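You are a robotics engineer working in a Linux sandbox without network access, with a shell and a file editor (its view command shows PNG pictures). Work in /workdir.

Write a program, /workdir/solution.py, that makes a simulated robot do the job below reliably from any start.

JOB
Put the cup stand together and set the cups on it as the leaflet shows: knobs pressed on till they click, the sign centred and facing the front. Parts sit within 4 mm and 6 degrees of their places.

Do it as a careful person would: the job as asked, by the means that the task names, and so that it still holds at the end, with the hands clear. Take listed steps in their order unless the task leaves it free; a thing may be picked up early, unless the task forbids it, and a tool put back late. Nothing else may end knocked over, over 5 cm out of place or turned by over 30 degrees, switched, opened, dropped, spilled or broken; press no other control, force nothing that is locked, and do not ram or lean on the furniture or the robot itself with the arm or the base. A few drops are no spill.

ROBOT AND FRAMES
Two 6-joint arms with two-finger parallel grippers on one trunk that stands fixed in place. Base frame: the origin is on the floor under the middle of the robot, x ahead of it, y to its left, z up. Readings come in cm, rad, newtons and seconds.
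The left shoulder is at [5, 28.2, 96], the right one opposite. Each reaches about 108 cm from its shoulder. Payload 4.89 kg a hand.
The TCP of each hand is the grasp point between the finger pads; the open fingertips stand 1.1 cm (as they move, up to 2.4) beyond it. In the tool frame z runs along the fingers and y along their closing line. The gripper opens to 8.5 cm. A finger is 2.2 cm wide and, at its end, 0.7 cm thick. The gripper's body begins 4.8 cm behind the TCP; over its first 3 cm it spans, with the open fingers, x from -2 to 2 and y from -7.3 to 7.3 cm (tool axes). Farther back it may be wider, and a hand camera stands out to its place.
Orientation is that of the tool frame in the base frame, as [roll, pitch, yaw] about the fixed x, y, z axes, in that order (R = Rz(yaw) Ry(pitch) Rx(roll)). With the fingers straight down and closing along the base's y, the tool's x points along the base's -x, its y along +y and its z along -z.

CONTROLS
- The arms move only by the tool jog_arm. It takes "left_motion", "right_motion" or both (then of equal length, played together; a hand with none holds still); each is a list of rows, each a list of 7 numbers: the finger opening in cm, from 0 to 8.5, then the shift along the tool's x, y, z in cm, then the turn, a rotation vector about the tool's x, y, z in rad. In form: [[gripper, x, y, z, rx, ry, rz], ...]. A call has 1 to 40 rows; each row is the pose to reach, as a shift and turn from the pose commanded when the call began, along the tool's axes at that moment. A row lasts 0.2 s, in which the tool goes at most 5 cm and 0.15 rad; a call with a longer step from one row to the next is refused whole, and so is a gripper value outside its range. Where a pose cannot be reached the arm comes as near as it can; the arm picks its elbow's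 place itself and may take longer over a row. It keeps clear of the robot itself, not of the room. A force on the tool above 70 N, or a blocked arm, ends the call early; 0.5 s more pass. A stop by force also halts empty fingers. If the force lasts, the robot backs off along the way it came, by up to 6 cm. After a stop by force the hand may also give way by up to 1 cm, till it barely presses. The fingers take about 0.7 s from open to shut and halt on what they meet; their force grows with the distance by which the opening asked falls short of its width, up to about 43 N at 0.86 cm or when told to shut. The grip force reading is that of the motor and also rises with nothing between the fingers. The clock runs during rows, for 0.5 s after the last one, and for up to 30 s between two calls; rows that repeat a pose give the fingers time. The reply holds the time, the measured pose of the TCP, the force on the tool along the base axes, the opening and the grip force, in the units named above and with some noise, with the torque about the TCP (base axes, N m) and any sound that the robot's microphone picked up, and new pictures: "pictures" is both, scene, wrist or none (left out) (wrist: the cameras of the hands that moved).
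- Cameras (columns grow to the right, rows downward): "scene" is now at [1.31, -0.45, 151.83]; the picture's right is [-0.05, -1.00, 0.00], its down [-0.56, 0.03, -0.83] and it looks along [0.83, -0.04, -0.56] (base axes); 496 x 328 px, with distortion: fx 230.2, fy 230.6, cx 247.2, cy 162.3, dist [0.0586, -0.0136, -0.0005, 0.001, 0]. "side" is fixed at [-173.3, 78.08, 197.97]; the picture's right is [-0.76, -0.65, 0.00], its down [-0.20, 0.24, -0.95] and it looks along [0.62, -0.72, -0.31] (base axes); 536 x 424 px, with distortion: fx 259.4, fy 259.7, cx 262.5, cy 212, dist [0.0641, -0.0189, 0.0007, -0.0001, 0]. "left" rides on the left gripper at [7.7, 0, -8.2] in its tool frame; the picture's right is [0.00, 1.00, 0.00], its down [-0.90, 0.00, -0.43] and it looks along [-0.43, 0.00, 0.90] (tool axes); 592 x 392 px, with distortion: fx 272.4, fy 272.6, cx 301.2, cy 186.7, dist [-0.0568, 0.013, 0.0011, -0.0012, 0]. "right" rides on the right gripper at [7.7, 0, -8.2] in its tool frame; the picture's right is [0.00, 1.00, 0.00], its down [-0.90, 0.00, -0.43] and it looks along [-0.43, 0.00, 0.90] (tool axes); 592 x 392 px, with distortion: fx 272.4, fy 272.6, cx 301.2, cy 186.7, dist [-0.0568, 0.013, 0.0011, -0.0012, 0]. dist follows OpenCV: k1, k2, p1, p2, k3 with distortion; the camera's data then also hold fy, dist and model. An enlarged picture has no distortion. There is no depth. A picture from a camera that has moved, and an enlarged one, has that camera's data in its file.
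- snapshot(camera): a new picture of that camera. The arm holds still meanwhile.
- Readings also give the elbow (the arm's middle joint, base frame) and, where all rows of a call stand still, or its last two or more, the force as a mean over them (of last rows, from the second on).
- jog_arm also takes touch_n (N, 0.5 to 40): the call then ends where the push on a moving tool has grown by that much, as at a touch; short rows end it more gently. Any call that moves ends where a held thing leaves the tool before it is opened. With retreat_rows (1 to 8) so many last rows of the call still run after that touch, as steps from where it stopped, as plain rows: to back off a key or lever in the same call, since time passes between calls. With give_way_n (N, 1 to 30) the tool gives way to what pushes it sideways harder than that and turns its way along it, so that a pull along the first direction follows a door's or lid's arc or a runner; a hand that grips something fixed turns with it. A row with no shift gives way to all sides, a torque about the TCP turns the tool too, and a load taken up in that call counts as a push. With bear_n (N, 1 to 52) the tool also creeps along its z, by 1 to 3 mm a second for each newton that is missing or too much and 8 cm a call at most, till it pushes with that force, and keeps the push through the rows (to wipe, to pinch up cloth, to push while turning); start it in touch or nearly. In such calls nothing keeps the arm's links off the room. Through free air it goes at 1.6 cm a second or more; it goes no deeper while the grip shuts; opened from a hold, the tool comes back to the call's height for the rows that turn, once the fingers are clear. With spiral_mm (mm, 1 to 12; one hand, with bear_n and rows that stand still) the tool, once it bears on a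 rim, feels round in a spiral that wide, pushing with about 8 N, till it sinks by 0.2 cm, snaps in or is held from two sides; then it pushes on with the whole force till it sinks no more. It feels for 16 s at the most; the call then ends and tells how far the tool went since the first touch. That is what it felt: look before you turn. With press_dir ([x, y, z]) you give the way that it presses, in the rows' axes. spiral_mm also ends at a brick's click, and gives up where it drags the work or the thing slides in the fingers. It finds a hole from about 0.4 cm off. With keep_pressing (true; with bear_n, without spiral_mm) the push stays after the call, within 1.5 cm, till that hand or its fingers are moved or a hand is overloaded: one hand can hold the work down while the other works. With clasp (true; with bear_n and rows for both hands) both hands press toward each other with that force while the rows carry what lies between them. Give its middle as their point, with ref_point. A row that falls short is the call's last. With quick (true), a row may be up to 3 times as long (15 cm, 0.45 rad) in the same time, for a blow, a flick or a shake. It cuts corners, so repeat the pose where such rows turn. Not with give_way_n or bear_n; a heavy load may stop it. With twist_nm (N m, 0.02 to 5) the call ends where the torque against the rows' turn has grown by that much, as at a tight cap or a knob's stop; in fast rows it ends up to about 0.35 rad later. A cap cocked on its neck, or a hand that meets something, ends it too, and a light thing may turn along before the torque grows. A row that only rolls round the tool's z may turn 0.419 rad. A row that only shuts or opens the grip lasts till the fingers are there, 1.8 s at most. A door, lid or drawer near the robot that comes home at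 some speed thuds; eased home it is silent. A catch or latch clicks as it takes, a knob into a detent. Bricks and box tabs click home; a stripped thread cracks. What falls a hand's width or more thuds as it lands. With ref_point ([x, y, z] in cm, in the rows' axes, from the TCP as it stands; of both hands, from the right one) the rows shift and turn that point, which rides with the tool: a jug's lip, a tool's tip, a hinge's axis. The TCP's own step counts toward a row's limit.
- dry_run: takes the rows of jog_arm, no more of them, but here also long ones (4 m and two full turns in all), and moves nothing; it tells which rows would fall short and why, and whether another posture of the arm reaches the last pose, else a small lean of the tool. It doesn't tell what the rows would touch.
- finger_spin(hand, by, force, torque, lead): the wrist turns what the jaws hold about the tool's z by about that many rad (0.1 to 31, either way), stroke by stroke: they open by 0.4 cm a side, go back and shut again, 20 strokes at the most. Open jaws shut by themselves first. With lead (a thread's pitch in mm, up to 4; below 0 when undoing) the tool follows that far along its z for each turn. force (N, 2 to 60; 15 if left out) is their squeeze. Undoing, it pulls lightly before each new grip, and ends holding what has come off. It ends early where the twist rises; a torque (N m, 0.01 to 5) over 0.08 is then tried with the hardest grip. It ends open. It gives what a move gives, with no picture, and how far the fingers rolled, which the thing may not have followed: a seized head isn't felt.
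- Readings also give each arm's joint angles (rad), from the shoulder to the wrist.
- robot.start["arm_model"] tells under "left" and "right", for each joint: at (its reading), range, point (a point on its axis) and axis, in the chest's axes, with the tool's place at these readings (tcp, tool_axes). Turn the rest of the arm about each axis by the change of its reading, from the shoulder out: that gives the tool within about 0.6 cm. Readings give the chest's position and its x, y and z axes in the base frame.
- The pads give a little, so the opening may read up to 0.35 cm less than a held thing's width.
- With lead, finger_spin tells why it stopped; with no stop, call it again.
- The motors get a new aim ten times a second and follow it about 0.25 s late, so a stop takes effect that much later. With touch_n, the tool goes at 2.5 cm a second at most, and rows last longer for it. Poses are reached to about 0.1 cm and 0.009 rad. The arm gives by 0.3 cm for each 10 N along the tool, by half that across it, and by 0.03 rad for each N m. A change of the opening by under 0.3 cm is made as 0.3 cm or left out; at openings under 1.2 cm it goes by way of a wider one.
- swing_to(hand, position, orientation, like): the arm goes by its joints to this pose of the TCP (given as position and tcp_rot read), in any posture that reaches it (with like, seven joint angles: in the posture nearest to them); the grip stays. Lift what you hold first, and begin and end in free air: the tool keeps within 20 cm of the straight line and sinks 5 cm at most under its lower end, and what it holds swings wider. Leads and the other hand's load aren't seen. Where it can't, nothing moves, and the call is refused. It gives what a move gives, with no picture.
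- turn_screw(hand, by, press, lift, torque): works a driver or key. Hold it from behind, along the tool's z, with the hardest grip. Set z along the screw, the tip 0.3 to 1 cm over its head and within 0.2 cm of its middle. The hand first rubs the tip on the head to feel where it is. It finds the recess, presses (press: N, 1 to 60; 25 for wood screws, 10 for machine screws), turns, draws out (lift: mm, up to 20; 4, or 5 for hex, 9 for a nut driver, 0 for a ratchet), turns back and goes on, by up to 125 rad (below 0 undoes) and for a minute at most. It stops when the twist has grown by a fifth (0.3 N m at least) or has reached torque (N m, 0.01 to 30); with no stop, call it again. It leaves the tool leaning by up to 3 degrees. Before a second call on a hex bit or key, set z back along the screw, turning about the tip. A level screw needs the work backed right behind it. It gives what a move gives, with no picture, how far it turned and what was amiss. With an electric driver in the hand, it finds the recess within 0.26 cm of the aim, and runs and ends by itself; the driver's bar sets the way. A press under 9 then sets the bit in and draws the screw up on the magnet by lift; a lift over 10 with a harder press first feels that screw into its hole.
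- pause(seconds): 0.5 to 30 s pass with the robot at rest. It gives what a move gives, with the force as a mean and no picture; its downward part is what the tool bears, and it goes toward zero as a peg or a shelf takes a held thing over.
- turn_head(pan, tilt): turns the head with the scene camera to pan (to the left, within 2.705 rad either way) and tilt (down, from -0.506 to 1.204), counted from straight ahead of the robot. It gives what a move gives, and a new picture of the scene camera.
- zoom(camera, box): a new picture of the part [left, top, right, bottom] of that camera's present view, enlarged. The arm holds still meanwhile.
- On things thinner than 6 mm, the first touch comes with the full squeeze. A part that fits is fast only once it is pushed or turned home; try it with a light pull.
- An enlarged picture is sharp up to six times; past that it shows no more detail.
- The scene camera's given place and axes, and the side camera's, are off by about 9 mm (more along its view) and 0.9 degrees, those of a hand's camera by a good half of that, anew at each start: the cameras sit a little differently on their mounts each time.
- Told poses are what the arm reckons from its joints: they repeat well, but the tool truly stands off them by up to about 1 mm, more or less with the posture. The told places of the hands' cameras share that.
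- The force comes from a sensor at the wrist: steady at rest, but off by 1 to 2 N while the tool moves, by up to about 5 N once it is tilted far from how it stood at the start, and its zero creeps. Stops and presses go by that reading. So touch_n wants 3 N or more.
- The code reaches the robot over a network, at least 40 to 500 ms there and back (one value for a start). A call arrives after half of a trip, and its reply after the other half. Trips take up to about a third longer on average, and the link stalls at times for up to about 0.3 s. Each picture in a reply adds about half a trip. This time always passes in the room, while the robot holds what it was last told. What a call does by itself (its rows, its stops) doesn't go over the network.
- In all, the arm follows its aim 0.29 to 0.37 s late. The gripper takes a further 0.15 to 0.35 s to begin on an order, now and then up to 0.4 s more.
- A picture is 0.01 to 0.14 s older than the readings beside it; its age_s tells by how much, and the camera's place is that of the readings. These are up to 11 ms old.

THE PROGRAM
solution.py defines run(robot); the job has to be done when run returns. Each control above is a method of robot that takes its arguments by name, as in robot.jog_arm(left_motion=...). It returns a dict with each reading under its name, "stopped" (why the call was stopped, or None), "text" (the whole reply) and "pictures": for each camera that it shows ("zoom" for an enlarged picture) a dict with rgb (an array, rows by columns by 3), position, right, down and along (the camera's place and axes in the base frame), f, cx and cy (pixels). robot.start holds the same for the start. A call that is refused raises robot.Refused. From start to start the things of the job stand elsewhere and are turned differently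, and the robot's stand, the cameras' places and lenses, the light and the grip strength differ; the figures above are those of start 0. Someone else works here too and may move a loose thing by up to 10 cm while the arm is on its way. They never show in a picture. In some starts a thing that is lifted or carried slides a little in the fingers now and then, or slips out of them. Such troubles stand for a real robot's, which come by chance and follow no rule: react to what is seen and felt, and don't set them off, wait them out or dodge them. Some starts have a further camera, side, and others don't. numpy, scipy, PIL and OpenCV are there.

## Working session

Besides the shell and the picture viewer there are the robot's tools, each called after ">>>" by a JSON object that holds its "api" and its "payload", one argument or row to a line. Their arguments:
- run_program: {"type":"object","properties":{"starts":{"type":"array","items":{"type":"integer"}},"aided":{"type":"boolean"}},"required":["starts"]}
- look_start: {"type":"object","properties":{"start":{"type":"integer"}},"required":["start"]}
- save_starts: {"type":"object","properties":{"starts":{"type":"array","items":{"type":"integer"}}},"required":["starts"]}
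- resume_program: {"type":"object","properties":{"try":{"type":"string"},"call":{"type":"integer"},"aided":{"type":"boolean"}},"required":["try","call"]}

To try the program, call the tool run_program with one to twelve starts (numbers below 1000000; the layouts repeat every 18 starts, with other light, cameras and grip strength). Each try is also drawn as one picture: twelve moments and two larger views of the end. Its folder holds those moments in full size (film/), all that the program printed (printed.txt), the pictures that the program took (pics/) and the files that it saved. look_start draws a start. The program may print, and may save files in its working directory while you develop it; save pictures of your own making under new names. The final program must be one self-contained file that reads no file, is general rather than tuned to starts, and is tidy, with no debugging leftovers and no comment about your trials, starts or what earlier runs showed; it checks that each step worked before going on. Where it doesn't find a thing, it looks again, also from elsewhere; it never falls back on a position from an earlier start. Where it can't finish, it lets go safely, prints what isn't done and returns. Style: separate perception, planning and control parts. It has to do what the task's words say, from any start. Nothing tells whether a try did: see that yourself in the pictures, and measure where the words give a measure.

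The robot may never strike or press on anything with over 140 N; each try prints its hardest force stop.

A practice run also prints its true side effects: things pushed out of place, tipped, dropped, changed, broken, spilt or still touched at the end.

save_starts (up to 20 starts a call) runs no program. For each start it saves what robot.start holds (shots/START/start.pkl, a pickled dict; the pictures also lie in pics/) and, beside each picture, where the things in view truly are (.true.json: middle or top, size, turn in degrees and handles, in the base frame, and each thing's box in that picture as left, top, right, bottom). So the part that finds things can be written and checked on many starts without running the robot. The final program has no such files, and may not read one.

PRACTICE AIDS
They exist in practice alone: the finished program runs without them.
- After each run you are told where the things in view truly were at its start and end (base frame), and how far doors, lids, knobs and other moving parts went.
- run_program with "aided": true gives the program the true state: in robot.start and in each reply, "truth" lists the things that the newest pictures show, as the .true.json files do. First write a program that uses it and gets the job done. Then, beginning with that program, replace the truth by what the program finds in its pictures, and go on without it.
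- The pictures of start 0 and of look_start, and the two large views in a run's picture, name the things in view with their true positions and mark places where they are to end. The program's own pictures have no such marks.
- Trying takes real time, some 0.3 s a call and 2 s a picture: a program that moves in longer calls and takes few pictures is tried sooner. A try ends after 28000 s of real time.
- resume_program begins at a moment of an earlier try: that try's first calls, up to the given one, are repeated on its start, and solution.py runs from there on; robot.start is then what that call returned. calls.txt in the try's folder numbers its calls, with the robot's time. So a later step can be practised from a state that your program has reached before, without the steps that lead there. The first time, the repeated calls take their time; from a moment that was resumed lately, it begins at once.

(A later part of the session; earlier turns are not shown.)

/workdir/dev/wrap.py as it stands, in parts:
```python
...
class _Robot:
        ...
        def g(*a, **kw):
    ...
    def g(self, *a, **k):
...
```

```bash
cd /workdir; cat > dev/show.sh <<'EOF'
#!/bin/bash
# show.sh run from to : log lines between call numbers, without plain moves unless 4th arg
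python - "$@" <<'PY'
import sys,re
r,a,b=sys.argv[1],int(sys.argv[2]),int(sys.argv[3]); n=0
for l in open(f'/workdir/runs/{r}/dev.log'):
    m=re.match(r' #(\d+)',l) or re.match(r'  f\d+_\w+ #(\d+)',l)
    if m: n=int(m.group(1))
    if a<=n<=b:
        if len(sys.argv)<5 and (re.match(r' #\d+ t\d+ . n\d+ g[\d.]+  -> .*\] +$',l.rstrip('\n')) or l.startswith(('LIFT','LET_GO','  misfit [0. 0.]')) or (l.startswith('  gone?') and 'False' in l)): continue
        print(re.sub(' +',' ',l.rstrip())[:170])
PY
EOF
chmod +x dev/show.sh; dev/show.sh 015_start0 104 130; echo ======; dev/show.sh 015_start110 44 62; echo =====;  dev/show.sh 015_start111 95 175
```

```text
CHECK_SEAT shelf [ 0. -1.5 7.7]
 f021_base #106 sup 0.67 n 283 d [ 0.03 -0.08 0. 0. 0. -0.09] OK
 f022_shelf #106 sup 1.00 n 109 d [-0.02 0. 0.02 1.54 -0.16 -0.09] OK
FILL shelf [ 0. 4.5 11.2]
TAKE shelf left cost 2.6 grip [ 2.32 -0. 2.46] tilt 0.30
 f023_shelf #108 sup 0.27 n 105 d [-0.03 -0.07 0. 0. 0. 0.17] BAD
SETBACK the shelf is not where it was
FREE_HANDS
LOOK_AGAIN
 f024_base #117 sup 0.83 n 1964 d [ 0.01 -0.03 0. 0. 0. -0.07] OK
 f025_rack #117 sup 0.89 n 664 d [ 0.07 -0. 0. 0. 0. -0.25] OK
 f026_signholder #117 sup 0.62 n 317 d [-0.02 -0.01 0. 0. 0. -0.03] OK
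 f027_shelf #117 sup 0.23 n 388 d [-0.27 0.15 0. 0. 0. 2.65] BAD
 gone? shelf [81.82 27.32 73. ] 0.20 388 True
 f028_knob #117 sup 0.97 n 72 d [ 0.03 -0. 0. 0. 0. -0.32] OK
 f029_knob #117 sup 1.00 n 74 d [ 0.04 -0.02 0. 0. 0. -1.55] OK
 f030_knob #117 sup 0.98 n 96 d [0.02 0.01 0. 0. 0. 1.5 ] OK
 f031_knob #117 sup 0.99 n 96 d [ 0.02 0.01 0. 0. 0. -1.74] OK
 f032_knob #117 sup 0.98 n 86 d [-0.01 -0.01 0. 0. 0. 2.17] OK
 f033_knob #117 sup 0.95 n 96 d [0.02 0. 0. 0. 0. 1.26] OK
 f034_cup #117 sup 0.83 n 109 d [0.07 0.01 0. 0. 0. 1.32] OK
 f035_cup #117 sup 0.64 n 124 d [-0.04 0.02 0. 0. 0. 2.12] OK
 f036_cup #117 sup 0.87 n 94 d [0.03 0.01 0. 0. 0. 1.48] OK
 f037_cup #117 sup 0.88 n 144 d [-0.09 -0.07 0. 0. 0. -2.65] OK
 f038_cup #117 sup 0.66 n 138 d [-0.05 -0.02 0. 0. 0. -0.21] OK
 f039_cup #117 sup 0.66 n 114 d [-0.04 0.07 0. 0. 0. -1.87] OK
SEARCH
 things 23 missing [] empty 16
FILL shelf [ 0. 4.5 11.2]
TAKE shelf left cost 2.6 grip [ 2.32 -0. 2.46] tilt 0.30
 f040_shelf #120 sup 0.98 n 105 d [ 0.03 -0.09 0. 0. 0. 0.03] OK
 #122 t267 l n7 g7.3 {'touch_n': 5.0} -> [73.63 26.11 75.47] op 7.33 F [0.4, 0.2, 1.3]
LINE_UP shelf [ 0. 4.5 11.2]
 f041_shelf #126 sup 0.48 n 100 d [-0.13 0. -0.09 0.3 2.5 0.71] BAD
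SETBACK the shelf is not in the fingers as it was
FREE_HANDS
PUT_DOWN [75.95 25.91 73. ]
 f042_shelf #129 sup 0.29 n 89 d [-0.11 0.02 -0.06 -0.08 0.67 -0.08] BAD
SETBACK the shelf is not in the fingers as it was
======
 f003_knob #45 sup 1.00 n 24 d [-0.02 0.04 0. 0. 0. 0.75] OK
SET_ASIDE knob right cost 0.2 grip [0. 0. 2.64] tilt 0.00
TAKE knob right cost 0.2 grip [0. 0. 2.64] tilt 0.00
 f004_knob #47 sup 1.00 n 24 d [-0.02 -0.09 0. 0. 0. 0.15] OK
 #49 t125 r n7 g3.5 {'touch_n': 5.0} -> [ 67.57 -10.26 75.68] op 3.51 F [0.6, 0.7, 0.4]
SETBACK the fingers missed the knob
FREE_HANDS
LOOK_AGAIN
 f005_base #62 sup 0.98 n 988 d [-0.04 -0.04 0. 0. 0. 0.1 ] OK
 f006_rack #62 sup 0.84 n 912 d [-0.06 0.01 0. 0. 0. 0.36] OK
 f007_signholder #62 sup 0.73 n 268 d [0.03 0.02 0. 0. 0. 0.05] OK
 f008_shelf #62 sup 0.74 n 452 d [ 0.01 0.01 0. 0. 0. -0.03] OK
 f009_shelf #62 sup 0.74 n 518 d [-0.01 0.01 0. 0. 0. 0.01] OK
 f010_shelf #62 sup 0.73 n 411 d [-0. 0. 0. 0. 0. -0.02] OK
 f011_knob #62 sup 1.00 n 72 d [0.03 0.03 0. 0. 0. 0.79] OK
 f012_knob #62 sup 0.33 n 96 d [ 0.09 0.14 0. 0. 0. -0.31] BAD
 gone? knob [ 67.56 -10.24 73.01] 0.32 96 True
 f013_knob #62 sup 1.00 n 96 d [-0. -0.01 0. 0. 0. 0.08] OK
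 f014_knob #62 sup 0.97 n 72 d [ 0.02 -0.01 0. 0. 0. 0.49] OK
 f015_knob #62 sup 1.00 n 96 d [-0. -0.01 0. 0. 0. -1.69] OK
 f016_knob #62 sup 1.00 n 96 d [ 0. -0.01 0. 0. 0. 1.58] OK
 f017_cup #62 sup 0.82 n 92 d [ 0.03 -0.04 0. 0. 0. 0.39] OK
 f018_cup #62 sup 0.78 n 109 d [-0.01 0.02 0. 0. 0. 3.21] OK
 f019_cup #62 sup 0.95 n 78 d [ 0. -0.03 0. 0. 0. -1.14] OK
 f020_cup #62 sup 0.86 n 104 d [ 0.02 0.01 0. 0. 0. -0.02] OK
 f021_cup #62 sup 0.86 n 94 d [ 0.04 0.01 0. 0. 0. -1.15] OK
 f022_cup #62 sup 0.70 n 116 d [ 0.01 -0.04 0. 0. 0. -1.82] OK
SEARCH
 things 23 missing [] empty 20
PLACE_BASE
SET_ASIDE knob right cost 0.2 grip [0. 0. 2.64] tilt 0.00
TAKE knob right cost 0.2 grip [0. 0. 2.64] tilt 0.00
=====
 #95 t217 l n8 g0.0 {'touch_n': 5.0} -> [93.72 28.72 76.04] op 1.77 F [0.6, -0.8, -1.0]
 f015_knob #98 sup 0.76 n 24 d [-0.15 0.05 0. 0. 0. -0.46] OK
TAKE base left cost 0.4 grip [-12.16 0. 3.85] tilt 0.00
 f016_base #100 sup 0.56 n 92 d [-0.16 0.16 0. 0. 0. 0.27] OK
 #102 t228 l n7 g3.5 {'touch_n': 5.0} -> [89.96 16.1 76.97] op 3.56 F [0.0, -0.5, 0.3]
 f017_base #107 sup 0.55 n 94 d [-0.3 0.23 0. 0. 0. 1.73] OK
FILL side [-10. -1.5 1.2]
TAKE side right cost 2.9 grip [-0. 3.82 9.07] tilt 0.30
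 f018_side #110 sup 0.93 n 82 d [ 0.04 0.05 0. 0. 0. -0.24] OK
 #112 t254 r n6 g3.3 {'touch_n': 5.0} -> [ 90.22 -17.14 83.76] op 3.31 F [0.1, 0.0, 0.0]
LINE_UP side [-10. -1.5 1.2]
 f019_side #116 sup 0.82 n 51 d [ 0.04 -0.01 0.02 0.05 -0.05 -0.06] OK
 f020_base #116 sup 0.48 n 90 d [-0.03 0.14 0. 0. 0. 0.33] BAD
SETBACK the stand is not where it was
FREE_HANDS
PUT_DOWN [ 86.33 -16.94 74.67]
 f021_side #119 sup 0.86 n 51 d [ 0.02 0.04 0.01 -0.02 -0. 0.16] OK
 #121 t273 r n14 g0.0 {'touch_n': 5.0} -> [ 90.25 -17.14 83.75] op 1.61 F [-0.4, 0.0, 1.1] stopped in row 14 (right hand): TOUCH
LOOK_AGAIN
 f022_base #133 sup 0.63 n 919 d [-0.02 0.12 0. 0. 0. -0.02] OK
 f023_rack #133 sup 0.79 n 1339 d [-0.03 0. 0. 0. 0. 0.15] OK
 f024_signholder #133 sup 0.63 n 342 d [ 0. -0.06 0. 0. 0. 0.15] OK
 f025_shelf #133 sup 0.82 n 379 d [-0.02 0.03 0. 0. 0. 0.25] OK
 f026_shelf #133 sup 0.73 n 332 d [-0.02 -0.05 0. 0. 0. -0.08] OK
 f027_shelf #133 sup 0.74 n 377 d [-0. 0.04 0. 0. 0. -0.08] OK
 f028_knob #133 sup 0.92 n 72 d [ 0.15 -0.05 0. 0. 0. 0.79] OK
 f029_knob #133 sup 1.00 n 48 d [ 0.07 -0.13 0. 0. 0. -1.14] OK
 f030_knob #133 sup 0.99 n 92 d [ 0. -0.01 0. 0. 0. -1.43] OK
 f031_knob #133 sup 1.00 n 48 d [ 0.27 0.01 0. 0. 0. -0.02] OK
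 f032_knob #133 sup 0.95 n 93 d [ 0.06 -0.05 0. 0. 0. 1.33] OK
 f033_knob #133 sup 0.96 n 56 d [ 0.07 -0.14 0. 0. 0. 0.44] OK
 f034_cup #133 sup 0.73 n 86 d [ 0.07 0.08 0. 0. 0. -0.32] OK
 f035_cup #133 sup 0.72 n 138 d [-0.01 -0. 0. 0. 0. 0.54] OK
 f036_cup #133 sup 0.93 n 102 d [ 0.05 0.02 0. 0. 0. -0.48] OK
 f037_cup #133 sup 0.85 n 112 d [-0.1 -0.04 0. 0. 0. 2.84] OK
 f038_cup #133 sup 0.78 n 112 d [ 0.01 0.02 0. 0. 0. -1.24] OK
 f039_cup #133 sup 0.57 n 138 d [-0.03 0. 0. 0. 0. 1.14] OK
SEARCH
 things 23 missing [] empty 20
FILL side [-10. -1.5 1.2]
TAKE side right cost 3.1 grip [-0. 3.82 9.07] tilt 0.30
 f040_side #135 sup 0.90 n 82 d [-0.03 0.06 0. 0. 0. -0.24] OK
 #137 t306 r n7 g3.3 {'touch_n': 5.0} -> [ 90.17 -17.09 83.73] op 3.31 F [0.2, 0.0, 0.2]
LINE_UP side [-10. -1.5 1.2]
 f041_side #141 sup 0.91 n 49 d [ 0.02 0.01 0.01 -0. -0.05 -0.03] OK
 f042_base #141 sup 0.45 n 89 d [-0.02 0.09 0. 0. 0. 0.13] BAD
SETBACK the stand is not where it was
FREE_HANDS
PUT_DOWN [ 86.39 -16.89 74.67]
 f043_side #144 sup 0.88 n 51 d [ 0.01 -0.01 -0. 0.01 -0.01 0.05] OK
 #146 t324 r n14 g0.0 {'touch_n': 5.0} -> [ 90.22 -17.12 83.75] op 1.61 F [-0.5, -0.1, 0.5] stopped in row 14 (right hand): TOUCH
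LOOK_AGAIN
 f044_base #158 sup 0.66 n 922 d [-0.03 0.47 0. 0. 0. -0.04] OK
 f045_rack #158 sup 0.79 n 1345 d [-0.04 -0.02 0. 0. 0. -0.03] OK
 f046_signholder #158 sup 0.61 n 342 d [ 0.08 -0.18 0. 0. 0. 0.82] OK
 f047_shelf #158 sup 0.82 n 379 d [ 0.01 -0.04 0. 0. 0. 0.03] OK
 f048_shelf #158 sup 0.70 n 324 d [ 0.01 0.01 0. 0. 0. -0.06] OK
 f049_shelf #158 sup 0.72 n 367 d [ 0.04 -0. 0. 0. 0. 0.09] OK
 f050_knob #158 sup 0.90 n 72 d [-0. 0.01 0. 0. 0. 0.68] OK
 f051_knob #158 sup 0.92 n 48 d [-0.03 0.02 0. 0. 0. 0.19] OK
 f052_knob #158 sup 0.99 n 92 d [0. 0.02 0. 0. 0. 2.13] OK
 f053_knob #158 sup 1.00 n 48 d [-0.01 0.05 0. 0. 0. -0.63] OK
 f054_knob #158 sup 0.95 n 92 d [-0.02 0. 0. 0. 0. 1.72] OK
 f055_knob #158 sup 0.98 n 60 d [-0.04 -0. 0. 0. 0. 1.02] OK
 f056_cup #158 sup 0.76 n 84 d [0. 0.01 0. 0. 0. 0.76] OK
 f057_cup #158 sup 0.69 n 138 d [-0.01 0.01 0. 0. 0. -0. ] OK
 f058_cup #158 sup 0.90 n 102 d [-0. 0.02 0. 0. 0. 0.02] OK
 f059_cup #158 sup 0.83 n 107 d [-0.05 0.01 0. 0. 0. 3.38] OK
 f060_cup #158 sup 0.80 n 114 d [-0.02 0.01 0. 0. 0. -0.09] OK
 f061_cup #158 sup 0.58 n 138 d [0.04 0.08 0. 0. 0. 1.04] OK
SEARCH
 things 23 missing [] empty 20
FILL side [-10. -1.5 1.2]
TAKE side right cost 3.2 grip [-0. 3.82 9.07] tilt 0.30
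 f062_side #160 sup 0.94 n 82 d [ 0. -0.03 0. 0. 0. 0.1 ] OK
 #162 t357 r n7 g3.3 {'touch_n': 5.0} -> [ 90.17 -17.1 83.74] op 3.31 F [-0.2, 0.2, 0.4]
LINE_UP side [-10. -1.5 1.2]
 f063_side #166 sup 0.91 n 49 d [ 0.02 -0.02 0.02 0.03 -0.08 -0.1 ] OK
 f064_base #166 sup 0.62 n 90 d [ 0.04 -0.05 0. 0. 0. 0.09] OK
INSERT side [-10. -1.5 1.2] [77.9 13.82 83.46]
 #169 t370 r n11 g0.0 {'touch_n': 5.0} -> [77.92 13.81 84.23] op 1.61 F [-0.1, 0.1, 0.5] stopped in row 7 (right hand): TOUCH
 #170 t388 r n2 g0.0 {'bear_n': 10, 'spiral_mm': 3} -> [77.72 14.13 84.17] op 1.61 F [-3.0, -1.0, 7.3] {'the right tool went since the first touch': [-0.14, 0.34, -0.09]}
 #171 t389 r n5 g0.0 {'bear_n': 12} -> [77.76 14.14 84.16] op 1.61 F [-4.1, -1.0, 12.1]
SETBACK the side does not go in
FREE_HANDS
PUT_DOWN [ 86.34 -16.85 74.67]
 f065_side #174 sup 0.88 n 48 d [-0.04 0.04 -0.02 -0.03 0.06 0.14] OK
```

```bash
cd /workdir; ls; ls dev dev/src runs | head -100; wc -l dev/src/*.py; cat dev/mk.sh; cat dev/wrap.py; cat dev/show.sh
```

```text
__pycache__
dev
pics
runs
shots
solution.py
start0
dev:
cal0.py
collect.py
exp1.py
exp_head.py
fit0.py
lib0.py
meas.py
meas2.py
meas3.py
mk.sh
off.py
res.py
scenes.pkl
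sheet.py
show.sh
src
sub.py
t_cal.py
t_col.py
t_plan.py
t_search.py
util.py
wrap.py

dev/src:
a_geometry.py
b_parts.py
c_picture.py
d1_fit.py
d2_search.py
d3_scene.py
e_arm.py
f1_grips.py
f2_views.py
g_control.py
h_job.py

runs:
002_start0
003_start0
004_start10
004_start14
004_start5
005_start14
006_start0
007_start0
008_start0
009_start0
010_start100
010_start101
010_start102
010_start103
010_start104
010_start105
010_start106
010_start107
010_start108
011_start0
012_start0
013_start0
014_start0
015_start0
015_start110
015_start111
015_start112
  302 dev/src/a_geometry.py
  149 dev/src/b_parts.py
   59 dev/src/c_picture.py
  112 dev/src/d1_fit.py
  184 dev/src/d2_search.py
  197 dev/src/d3_scene.py
  120 dev/src/e_arm.py
  243 dev/src/f1_grips.py
   35 dev/src/f2_views.py
   84 dev/src/g_control.py
  274 dev/src/h_job.py
 1759 total
#!/bin/bash
cd /workdir
if [ "$1" = final ]; then cat dev/src/*.py > solution.py; else cat dev/src/*.py dev/wrap.py $1 > solution.py; fi
python -m py_compile solution.py && python -m pyflakes solution.py 2>/dev/null | grep -v "imported but\|redefinition" | head; wc -l solution.py


# ======== DEV ========
import os, time, pickle, traceback, sys
from PIL import Image
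np.set_printoptions(precision=2, suppress=True, linewidth=200)
_LOG = open("dev.log", "w"); _N = [0, 0]; _JOB = []
def _log(*a): print(*a, file=_LOG, flush=True)
def _six(T): return np.r_[T[:3, 3], np.degrees(turn_vector(T[:3, :3]))]
class _Robot:
    def __init__(s, r): s._r = r; s.start = r.start; s.Refused = r.Refused
    def __getattr__(s, k):
        f = getattr(s._r, k)
        def g(*a, **kw):
            r = f(*a, **kw); _N[0] += 1
            if k == "jog_arm":
                side = "left" if "left_motion" in kw else "right"; m = kw[side + "_motion"]
                o = {a: b for a, b in kw.items() if "motion" not in a and a not in ("pictures", "press_dir")}
                extra = {a: b for a, b in r.items() if not a.startswith(("left_", "right_", "chest", "head")) and a not in ("t", "text", "pictures", "stopped", "truth") and "joints allow" not in a and "stopped in" not in a}
                _log(f" #{_N[0]} t{r['t']:.0f} {side[0]} n{len(m)} g{m[-1][0]:.1f}", o or "", "->", np.array(r[side + "_position"]), "op", r[side + "_opening"], "F", r[side + "_wrist_force"], (r["stopped"] or "").split("; the commanded")[0].replace("the force on the tool changed by as much as was asked", "TOUCH"), extra or "")
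            elif k not in ("zoom", "snapshot"): _log(f" #{_N[0]} {k}", kw, r.get("stopped"))
            return r
        return g
def _overlay(p, things, others):
    im = (255 * np.clip(p.rgb * (110 / p.rgb.mean()) / 255, 0, 1) ** .8).astype(np.uint8); k = 900 / im.shape[1]
    im = cv2.resize(im, None, fx=k, fy=k, interpolation=cv2.INTER_CUBIC)
    r = visible_edges(things, others, p, p.pose[:3, 3])
    for u in p.pixels(r[:, MID]) if len(r) else []:
        cv2.circle(im, tuple(int(v) for v in np.round(((u + .5) * k - .5) * 16)), 24, (0, 255, 0), -1, cv2.LINE_AA, 4)
    return im
def _dump(things): return [(t.shape.name, t.pose.copy(), t.colour) for t in things]
_track, _fit, _last = track, fit, [None]
def fit(*a, **k):
    _last[0] = _fit(*a, **k); return _last[0]
def track(scene, things, pictures, spread, slack, pivot=None):
    before = _dump(things); P = things[0].pose if pivot is None else pivot.copy()
    ok = _track(scene, things, pictures, spread, slack, pivot); m = _last[0]; _N[1] += 1
    name = f"f{_N[1]:03d}_{things[0].shape.name.replace(' ', '')}"
    _log(f"  {name} #{_N[0]} sup {m.support:.2f} n {m.seen:.0f} d", _six(inverse(P) @ m.motion @ P), "OK" if ok else "BAD")
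    shown = things if ok else [Thing(t.shape, m.motion @ t.pose) for t in things]
    Image.fromarray(_overlay(pictures[-1], shown, scene.others(*things))).save(name + ".jpg", quality=80)
    return ok
def _trace(name):
    f = getattr(Job, name)
    def g(self, *a, **k):
        d = []
        for x in a:
            if isinstance(x, Transfer): d.append(f"{x.thing.name} {x.hand.side} cost {x.cost:.1f} grip {x.grip.pose[:3, 3]} tilt {math.acos(min(1, -x.grip.pose[2, 2])):.2f}")
            if isinstance(x, Seat): d.append(f"{x.name} {x.pose[:3, 3]}")
            if isinstance(x, np.ndarray) and x.shape == (4, 4): d.append(str(x[:3, 3]))
        _log(name.upper(), *d)
        try:
            r = f(self, *a, **k)
        except Setback as e:
            if not hasattr(e, "told"):
                e.told = 1; _log("SETBACK", e); _SET.append(f"#{_N[0]} {e}"[:100])
                if len(_SET) > _MAXSET: raise RuntimeError("too many setbacks")
            raise
        if name in ("fill", "place_base", "look_again"): _save(self)
        if name in ("survey", "look_again"): _log("  things", len(self.scene.things), "missing", sorted({s.name for s in self.scene.seats if missing(self.scene, s)}), "empty", sum(not s.part for s in self.scene.seats))
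        if name == "fill": _log("  misfit", np.array(misfit(a[0].part, self.scene.place_of(a[0]))) * (1, 57.3) if a[0].part else None)
        return r
    setattr(Job, name, g)
_SET = []
def _save(job):
    sc = job.scene
    pickle.dump(dict(table=sc.table, height=sc.height, centre=sc.centre, leaflet=sc.leaflet and sc.leaflet.pose, things=_dump(sc.things),
                     parts=[sc.things.index(s.part) if s.part else None for s in sc.seats], base=sc.things.index(sc.base),
                     hands=[(h.mount, h.table_tint, h.lens, h.grip) for h in job.hands], n=_N[0]), open(f"state_{_N[0]}.pkl", "wb"))
def _restore(job, path):
    D = pickle.load(open(path, "rb")); sc = job.scene = Scene(D["height"]); sc.table = D["table"]; sc.centre = D["centre"]
    names = {s.name: s for s in (BASE, SIDE, SHELF, KNOB, POST, SIGN, CUP, RACK, HOLDER)}
    sc.leaflet = Thing(LEAFLET, D["leaflet"]); sc.things = [Thing(names[n], rigid(P), c) for n, P, c in D["things"]]; sc.base = sc.things[D["base"]]
    for s, k in zip(sc.seats, D["parts"]): s.part = None if k is None else sc.things[k]
    for h, (m, t, l, g) in zip(job.hands, D["hands"]): h.mount, h.table_tint, h.lens, h.grip = m, t, l, g
    _N[0] = D["n"]
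_RESUME = None; _MAXSET = 4
for _n in ("survey", "take", "lift", "set_aside", "place_base", "fill", "line_up", "insert", "let_go", "put_down", "free_hands", "search", "check_seat", "look_again", "recover", "inspect"):
    if hasattr(Job, _n): _trace(_n)
_init = Job.__init__
def _new(self, robot):
    if _RESUME: robot.start = dict(robot.start, pictures={"left": None, "right": None})
    _init(self, robot); _JOB.append(self)
    if _RESUME: _restore(self, _RESUME)
Job.__init__ = _new
_run = run
def run(robot):
    t0 = time.time()
    try: _run(_Robot(robot))
    except Exception:
        _log(traceback.format_exc()); print(traceback.format_exc()[-150:])
    sc = _JOB[0].scene
    print("calls", _N[0], "real", round(time.time() - t0), "setbacks", _SET)
    if sc and sc.things: pickle.dump((sc.table, sc.leaflet and sc.leaflet.pose, _dump(sc.things), [h.mount for h in _JOB[0].hands]), open("scene.pkl", "wb"))
_face = face_shows
def face_shows(*a):
    r = _face(*a); _log("  face", r); return r
_gone = is_gone
def is_gone(scene, thing, pictures):
    r = _gone(scene, thing, pictures); _log("  gone?", thing.name, thing.pose[:3, 3], f"{_last[0].support:.2f} {_last[0].seen:.0f}", r); return r
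#!/bin/bash
# show.sh run from to : log lines between call numbers, without plain moves unless 4th arg
python - "$@" <<'PY'
import sys,re
r,a,b=sys.argv[1],int(sys.argv[2]),int(sys.argv[3]); n=0
for l in open(f'/workdir/runs/{r}/dev.log'):
    m=re.match(r' #(\d+)',l) or re.match(r'  f\d+_\w+ #(\d+)',l)
    if m: n=int(m.group(1))
    if a<=n<=b:
        if len(sys.argv)<5 and (re.match(r' #\d+ t\d+ . n\d+ g[\d.]+  -> .*\] +$',l.rstrip('\n')) or l.startswith(('LIFT','LET_GO','  misfit [0. 0.]')) or (l.startswith('  gone?') and 'False' in l)): continue
        print(re.sub(' +',' ',l.rstrip())[:170])
PY
```

```bash
cd /workdir/dev/src; cat a_geometry.py b_parts.py
```

```text
"""Puts the cup stand together and sets the cups on it.

Lengths are in cm, angles in rad, forces in N.  A pose is a 4 x 4 matrix.
The file has five parts: geometry, perception, planning, control and the job.
"""
import copy
import functools
import itertools
import math
from dataclasses import dataclass, field

import cv2
import numpy as np
from scipy.spatial.transform import Rotation

# =============================================================================
# GEOMETRY
# =============================================================================

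UP = np.array([0.0, 0.0, 1.0])


def pose(position=(0, 0, 0), rotation=None):
    matrix = np.eye(4)
    matrix[:3, 3] = position
    if rotation is not None:
        matrix[:3, :3] = rotation
    return matrix


def turn(vector):
    """The rotation matrix of a rotation vector."""
    return cv2.Rodrigues(np.asarray(vector, float))[0]


def turn_vector(rotation):
    return Rotation.from_matrix(rotation).as_rotvec()


def twist(vector):
    """The pose of a shift and a rotation vector."""
    return pose(vector[:3], turn(vector[3:6]))


def shift(x=0.0, y=0.0, z=0.0):
    return pose((x, y, z))


def upright(x, y, z, yaw=0.0):
    return pose((x, y, z), turn((0, 0, yaw)))


def inverse(matrix):
    return pose(-matrix[:3, :3].T @ matrix[:3, 3], matrix[:3, :3].T)


def rigid(matrix):
    """The pose without the skew that rounding leaves."""
    u, _, v = np.linalg.svd(matrix[:3, :3])
    return pose(matrix[:3, 3], u @ v)


def apply(matrix, points):
    return np.asarray(points, float) @ matrix[:3, :3].T + matrix[:3, 3]


def yaw_of(matrix):
    return math.atan2(matrix[1, 0], matrix[0, 0])


def lean_of(matrix):
    return math.acos(min(1.0, matrix[2, 2]))


def wrap(angle, period=2 * math.pi):
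    return (angle + period / 2) % period - period / 2


def norm(vector):
    return float(np.linalg.norm(vector))


def unit(vectors):
    vectors = np.asarray(vectors, float)
    return vectors / np.maximum(np.linalg.norm(vectors, axis=-1, keepdims=True), 1e-9)


def apart(a, b):
    """The distance between two poses, seen from above."""
    return norm(a[:2, 3] - b[:2, 3])


@dataclass
class Solid:
    """A union of boxes: the poses of their middles and their half sizes."""
    poses: np.ndarray
    halves: np.ndarray

    @staticmethod
    def of(*spans):
        """From the x, y and z ranges of each box."""
        spans = np.array(spans, float).reshape(-1, 3, 2)
        poses = np.tile(np.eye(4), (len(spans), 1, 1))
        poses[:, :3, 3] = spans.mean(2)
        return Solid(poses, np.abs(spans[..., 1] - spans[..., 0]) / 2)

    @staticmethod
    def round(radius, low, high):
        """An eight-sided stand-in for an upright cylinder."""
        bar = Solid.of(((-radius, radius), (-0.414 * radius, 0.414 * radius), (low, high)))
        return Solid.union(bar.moved(upright(0, 0, 0, k * math.pi / 4)) for k in range(4))

    @staticmethod
    def union(solids):
        solids = [Solid.of(), *solids]
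        return Solid(np.concatenate([s.poses for s in solids]), np.concatenate([s.halves for s in solids]))

    def __add__(self, other):
        return Solid.union((self, other))

    def moved(self, matrix):
        return Solid(matrix @ self.poses, self.halves)

    def grown(self, margin):
        return Solid(self.poses, self.halves + margin)

    def corners(self):
        signs = np.array(list(itertools.product((-1, 1), repeat=3)))
        arms = np.einsum("nij,nkj->nki", self.poses[:, :3, :3], signs * self.halves[:, None])
        return (arms + self.poses[:, None, :3, 3]).reshape(-1, 3)

    def contains(self, points):
        local = (points - self.poses[:, None, :3, 3]) @ self.poses[:, :3, :3]
        return (np.abs(local) <= self.halves[:, None]).all(-1).any(0)

    def hides(self, eye, points):
        """For each point, whether a box lies between it and the eye."""
        start = np.einsum("ni,nij->nj", eye - self.poses[:, :3, 3], self.poses[:, :3, :3])[:, None]
        ray = (points - eye) @ self.poses[:, :3, :3]
        ray = np.where(np.abs(ray) < 1e-9, 1e-9, ray)
        a, b = (-self.halves[:, None] - start) / ray, (self.halves[:, None] - start) / ray
        enter, leave = np.minimum(a, b).max(-1), np.maximum(a, b).min(-1)
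        return ((enter < leave) & (enter < 1) & (leave > 0)).any(0)

    def gap(self, other, enough=5.0):
        """The clearance from another solid, below zero where they overlap."""
        def extent(solid):
            return np.einsum("nij,nj->ni", np.abs(solid.poses[:, :3, :3]), solid.halves)

        offset = other.poses[None, :, :3, 3] - self.poses[:, None, :3, 3]
        i, j = np.nonzero((np.abs(offset) - extent(self)[:, None] - extent(other)[None]).max(-1) < enough)
        if not len(i):
            return enough
        a, b = self.poses[i, :3, :3], other.poses[j, :3, :3]
        a_rows, b_rows = a.transpose(0, 2, 1), b.transpose(0, 2, 1)
        axes = unit(np.hstack([a_rows, b_rows, np.cross(a_rows[:, :, None], b_rows[:, None]).reshape(-1, 9, 3)]))
        split = (np.abs(axes @ offset[i, j, :, None]) - np.abs(axes @ a) @ self.halves[i, :, None]
                 - np.abs(axes @ b) @ other.halves[j, :, None])[..., 0]
        split[np.linalg.norm(axes, axis=2) < 0.5] = -np.inf
        return min(enough, float(split.max(1).min()))


# An edge sample is one row: its middle, half of its extent, the normals of the
# two faces that meet there, a vector to its outer side, the tone of that side
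# (1 lighter, -1 darker, 0 either) and its weight.
MID, EXTENT, FACE_A, FACE_B, OUTWARD = (slice(k, k + 3) for k in range(0, 15, 3))
TONE, WEIGHT = 15, 16


def edge(a, b, face_a, face_b, outward=None, tone=0, weight=1.0, step=0.8):
    a, b = np.array(a, float), np.array(b, float)
    length = norm(b - a)
    count = max(1, round(length / step))
    trim = min(0.12 / length, 0.2)
    rows = np.zeros((count, 17))
    rows[:, MID] = a + (trim + (np.arange(count)[:, None] + 0.5) / count * (1 - 2 * trim)) * (b - a)
    rows[:, EXTENT] = (b - a) * (1 - 2 * trim) / count * 0.45
    rows[:, FACE_A], rows[:, FACE_B] = face_a, face_b
    rows[:, OUTWARD] = unit(np.add(face_a, face_b) if outward is None else outward)
    rows[:, TONE], rows[:, WEIGHT] = tone, weight
    return rows


def prism_edges(outline, axis, low, high, tone=0, step=0.8, bevel=0.0):
    """Edges of an anticlockwise outline that is drawn out along a coordinate axis."""
    def lift(point, height):
        return np.roll([height, *point], axis)

    rows = []
    outline = np.array(outline, float)
    ways = unit(np.roll(outline, -1, 0) - outline)
    faces = [lift((way[1], -way[0]), 0) for way in ways]
    for k, (a, b) in enumerate(zip(outline, np.roll(outline, -1, 0))):
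        for height, sign in ((low, -1), (high, 1)):
            rows.append(edge(lift(a, height), lift(b, height), faces[k], lift((0, 0), sign), None, tone, 1, step))
        if ways[k - 1, 0] * ways[k, 1] > ways[k - 1, 1] * ways[k, 0]:
            rows.append(edge(lift(a, low), lift(a, high), faces[k - 1], faces[k], None, tone, 1, step))
    rows = np.vstack(rows)
    rows[:, MID] -= bevel * rows[:, OUTWARD]
    return rows


def box_edges(x, y, z, **options):
    return prism_edges([(x[0], y[0]), (x[1], y[0]), (x[1], y[1]), (x[0], y[1])], 2, *z, **options)


def hollow_edges(x, y, z, weight=1.0, step=0.8):
    """The rim of a dark rectangular hollow in an upward face."""
    corners = np.array([(x[0], y[0], z), (x[1], y[0], z), (x[1], y[1], z), (x[0], y[1], z)], float)
    return np.vstack([edge(a, b, UP, UP, np.cross(b - a, UP), 1, weight, step)
                      for a, b in zip(corners, np.roll(corners, -1, 0))])


def ring_edges(centre, radius, wall=0, cap=1, tone=0, weight=1.0, count=20):
    """A level circle: on a flat face, or where a cap meets a wall that faces outward."""
    angles = (np.arange(count) + 0.5) * 2 * math.pi / count
    out = np.stack([np.cos(angles), np.sin(angles), 0 * angles], 1)
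    rows = np.zeros((count, 17))
    rows[:, MID] = np.array(centre) + radius * out
    rows[:, EXTENT] = np.cross(UP, out) * radius * 2 / count
    rows[:, FACE_A] = cap * UP
    rows[:, FACE_B] = out if wall else cap * UP
    rows[:, OUTWARD], rows[:, TONE], rows[:, WEIGHT] = out, tone, weight
    return rows


def lathe_edges(centre, profile, eye, tone=0, weight=1.0, count=24):
    """The outline, seen from the eye, of a convex body turned from (radius, height) pairs."""
    angles = np.arange(48) * 2 * math.pi / 48
    circle = np.stack([np.cos(angles), np.sin(angles), 0 * angles], 1)
    points = np.vstack([np.array(centre) + radius * circle + height * UP for radius, height in profile])
    along = unit(points.mean(0) - eye)
    across = unit(np.cross(along, (0.3, 0.5, 0.1)))
    frame = np.array([across, np.cross(along, across), along])
    seen = (points - eye) @ frame.T
    flat = seen[:, :2] / seen[:, 2:] * 1000
    order = cv2.convexHull(flat.astype(np.float32), returnPoints=False)[:, 0]
    order = np.append(order, order[0])
    way = np.append(0, np.cumsum(np.linalg.norm(np.diff(flat[order], axis=0), axis=1)))

    def at(offset):
        marks = (np.arange(count) + 0.5 + offset) / count * way[-1]
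        return np.stack([np.interp(marks, way, points[order, k]) for k in range(3)], 1)

    rows = np.zeros((count, 17))
    rows[:, MID], rows[:, EXTENT] = at(0), (at(0.3) - at(-0.3)) / 2
    rows[:, FACE_A] = rows[:, FACE_B] = -along
    outward = unit(np.cross(rows[:, EXTENT], rows[:, MID] - eye))
    rows[:, OUTWARD] = outward * np.sign((outward * (rows[:, MID] - points.mean(0))).sum(1))[:, None]
    rows[:, TONE], rows[:, WEIGHT] = tone, weight
    return rows


def moved_edges(rows, matrix):
    rows = rows.copy()
    rows[:, :TONE] = (rows[:, :TONE].reshape(-1, 3) @ matrix[:3, :3].T).reshape(-1, TONE)
    rows[:, MID] += matrix[:3, 3]
    return rows


@dataclass(eq=False)
class Shape:
    """A part's form in its own frame, whose origin is the middle of its underside."""
    name: str
    solid: Solid
    edges: np.ndarray = field(default_factory=lambda: np.zeros((0, 17)))
    lathes: list = field(default_factory=list)
    screen: Solid = None
    symmetry: int = 1

    def __post_init__(self):
        self.screen = self.screen or self.solid.grown(-0.06)
        self.corners = self.solid.corners()

    def outline(self, place, eye):
        """The edge samples that show from the eye while the part is at that place."""
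        eye = apply(inverse(place), eye)
        rows = np.vstack([self.edges] + [lathe_edges(c, profile, eye, *rest) for c, profile, *rest in self.lathes])
        sight = unit(eye - rows[:, MID])
        a, b = (rows[:, FACE_A] * sight).sum(1), (rows[:, FACE_B] * sight).sum(1)
        crease = (a > 0) & (b > 0) & ((rows[:, FACE_A] * rows[:, FACE_B]).sum(1) < 0.9)
        keep = (np.maximum(a, b) > 0) & ~(crease & (np.minimum(a, b) < 0.25))
        rows[crease, TONE] = 0
        rows[crease, WEIGHT] *= 0.3
        return moved_edges(rows[keep & ~self.screen.hides(eye, rows[:, MID])], place)


@dataclass(eq=False)
class Thing:
    shape: Shape
    pose: np.ndarray
    colour: str = ""

    @property
    def name(self):
        return f"{self.colour} {self.shape.name}".strip()

    def solid(self):
        return self.shape.solid.moved(self.pose)

    def corners(self):
        return apply(self.pose, self.shape.corners)


# ---- The kit.  In every part's frame, y points to the back of the stand. ----

STEPS = ((-6.0, 3.0), (0.0, 6.5), (6.0, 10.0))
PEG_RADIUS, PEG_HEIGHT = 0.4, 2.2
SLOT_DEPTH = 2.5


def make_base():
    size = ((-13.5, 13.5), (-11.75, 11.75), (0, 2))
    edges = [box_edges(*size, bevel=0.01)]
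    for x in (-10, 10):
        edges.append(hollow_edges((x - 0.82, x + 0.82), (-10.52, 7.52), 2))
        edges.append(hollow_edges((x - 0.82, x + 0.82), (8.88, 10.52), 2, step=0.5))
    return Shape("base", Solid.of(size), np.vstack(edges))


def make_side():
    outline = [(-9, 0), (9, 0)] + [(y + end, top) for y, top in STEPS[::-1] for end in (3, -3)]
    edges = prism_edges(outline, 0, -0.8, 0.8, bevel=0.02)
    body = Solid.of(*[((-0.8, 0.8), (y - 3, 9), (0, top)) for y, top in STEPS])
    pegs = Solid.of(*[((-0.4, 0.4), (y - 0.4, y + 0.4), (top, top + PEG_HEIGHT)) for y, top in STEPS])
    profile = [(PEG_RADIUS, 0), (PEG_RADIUS, PEG_HEIGHT - 0.1), (PEG_RADIUS - 0.1, PEG_HEIGHT)]
    lathes = [((0, y, top), profile, -1, 1.0, 14) for y, top in STEPS]
    return Shape("side", body + pegs, edges[edges[:, 2] > 1.1], lathes, body.grown(-0.06) + pegs.grown(-0.14))


def make_shelf():
    size = ((-13, 13), (-2.8, 2.8), (0, 1.2))
    edges = [box_edges(*size, tone=-1, bevel=0.02)]
    for sign in (-1, 1):
        edges.append(ring_edges((10 * sign, 0, 1.2), 0.43, tone=1, count=10))
        edges.append(ring_edges((4 * sign, 0, 1.2), 1.625, weight=0.6))
    return Shape("shelf", Solid.of(size), np.vstack(edges), symmetry=2)


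def make_knob():
    profile = [(0.89, 0), (0.89, 1.6), (0.86, 1.75), (0.77, 1.88), (0.65, 1.97), (0.5, 2.0)]
    return Shape("knob", Solid.round(0.9, 0, 2), lathes=[((0, 0, 0), profile, 1)],
                 screen=Solid.round(0.7, 0.05, 1.8), symmetry=24)


def make_post():
    outline = [(-0.8, 0), (0.8, 0), (0.8, 19), (0.28, 19), (0.28, 19 - SLOT_DEPTH),
               (-0.28, 19 - SLOT_DEPTH), (-0.28, 19), (-0.8, 19)]
    across = (-0.8, 0.8)
    solid = Solid.of((across, across, (0, 19 - SLOT_DEPTH)), (across, (-0.8, -0.28), (0, 19)),
                     (across, (0.28, 0.8), (0, 19)))
    return Shape("post", solid, prism_edges(outline, 0, *across, bevel=0.03, step=0.7), symmetry=2)


def make_sign():
    size = ((-12.5, 12.5), (-0.25, 0.25), (0, 5.5))
    return Shape("sign", Solid.of(size), box_edges(*size, bevel=0.01))


def make_cup():
    profile = [(1.44, 0), (2.07, 1.1), (2.5, 2.95), (2.48, 3.1), (2.35, 3.2)]
    return Shape("cup", Solid.round(2.5, 0, 3.2), ring_edges((0, 0, 3.08), 2.15, weight=0.5),
                 [((0, 0, 0), profile, 0, 1.0, 36)], Solid.round(1.75, 1.0, 2.6), symmetry=24)


def make_block(name, size):
    return Shape(name, Solid.of(size), box_edges(*size))


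BASE, SIDE, SHELF, KNOB, POST, SIGN, CUP = (
    make_base(), make_side(), make_shelf(), make_knob(), make_post(), make_sign(), make_cup())
RACK = make_block("rack", ((-5.2, 5.2), (-16, 10), (0, 2.5)))
HOLDER = make_block("sign holder", ((-13.5, 13.5), (-1.8, 1.8), (0, 1.8)))
LEAFLET_FOOT = make_block("leaflet", ((-21.5, 21.5), (-2, 2), (0, 0.4)))
LEAFLET = Shape("leaflet", Solid.of(((-21, 21), (0, 4), (0, 30))).moved(pose((0, -2, 0), turn((-0.4, 0, 0)))))

# What comes packed in the rack and in the holder, and where.
PACKED = {
    RACK: [(SIDE, shift(x, 0, 1.5)) for x in (-2.8, 2.8)] + [(POST, shift(x, -13, 0.5)) for x in (-2.8, 2.8)],
    HOLDER: [(SIGN, shift(0, 0, 0.6))],
}


@dataclass(eq=False)
class Seat:
    """Where the leaflet puts a part, in the frame of the base, and how deep it goes in."""
    shape: Shape
    pose: np.ndarray
    depth: float
    colour: str = ""
    part: Thing = None

    @property
    def name(self):
        return f"{self.colour} {self.shape.name}".strip()


def leaflet_steps():
    """The steps of the leaflet, each a list of seats."""
    shelves = [shift(0, y - 1.5, 1.2 + top) for y, top in STEPS]
    steps = [
        [Seat(SIDE, shift(x, -1.5, 1.2), 0.8) for x in (-10, 10)],
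        [Seat(SHELF, shelf, PEG_HEIGHT) for shelf in shelves],
        [Seat(KNOB, shelf @ shift(x, 0, 1.2), 1.0) for shelf in shelves[::-1] for x in (-10, 10)],
        [Seat(POST, shift(x, 9.7, 0.4), 1.6) for x in (-10, 10)],
        [Seat(SIGN, shift(0, 9.7, 19.4 - SLOT_DEPTH), SLOT_DEPTH)],
    ]
    for colour, shelf in zip(("red", "white", "green"), shelves[::-1]):
        steps.append([Seat(CUP, shelf @ shift(x, 0, 0.9), 0.3, colour) for x in (-4, 4)])
    return steps


# ---- The robot ----

SHOULDERS = {"left": np.array([6.0, 42.0, 96.0]), "right": np.array([6.0, -42.0, 96.0])}
UPPER_ARM, FOREARM, WRIST_OFFSET, WRIST_LINK, HAND_LENGTH = 42.5, 39.2, 13.4, 10.0, 24.2
ROLL_LIMIT = 2.95
WIDE = 8.5
FINGERS_DOWN = np.diag([-1.0, 1.0, -1.0])
CAMERA = pose((7.68, 0, -8.13), np.array([[0, -0.9032, -0.4293], [1, 0, 0], [0, -0.4293, 0.9032]]))


def fingertip(opening):
    """How far the fingers reach beyond the TCP."""
    return math.sqrt(5.7 ** 2 - (opening / 2 - 0.63) ** 2) - 3.3


def fingers(opening):
    half, tip = opening / 2, fingertip(opening)
    knuckle = max(half + 3.3, 5.2)
    spans = [((-2, 2), (-3.8, 3.8), (-8, -4.8))]
    for sign in (-1, 1):
        spans += [((-1.1, 1.1), (sign * half, sign * (half + 0.75)), (tip - 0.7, tip)),
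                  ((-1.1, 1.1), (sign * half, sign * (half + 1.3)), (tip - 4, tip - 0.7)),
                  ((-1.4, 1.4), (sign * half, sign * (1.1 * half + 2.9)), (tip - 5.8, tip - 3.9)),
                  ((-2, 2), (sign * min(half, 3), sign * knuckle), (tip - 8, tip - 5.8)),
                  ((-2, 2), (sign * min(half, 3), sign * 7), (-8.5, tip - 8))]
    return Solid.of(*spans)


HAND_BODY = Solid.of(((-3.8, 3.8), (-3.8, 3.8), (-24, -8)), ((-5.6, -3.3), (-2, 2), (-12.5, -8.2)),
                     ((6.5, 10.1), (-1.9, 1.9), (-11.4, -7.6)), ((3.7, 7), (-0.6, 0.6), (-13, -10)))


def gripper(opening):
    return fingers(opening) + HAND_BODY


def hand_pose(position, yaw=0.0, tilt=0.0):
    """Fingers down, then swung by the tilt away from the camera's side, then turned by the yaw."""
    return pose(position, turn((0, 0, yaw)) @ FINGERS_DOWN @ turn((0, -tilt, 0)))
```

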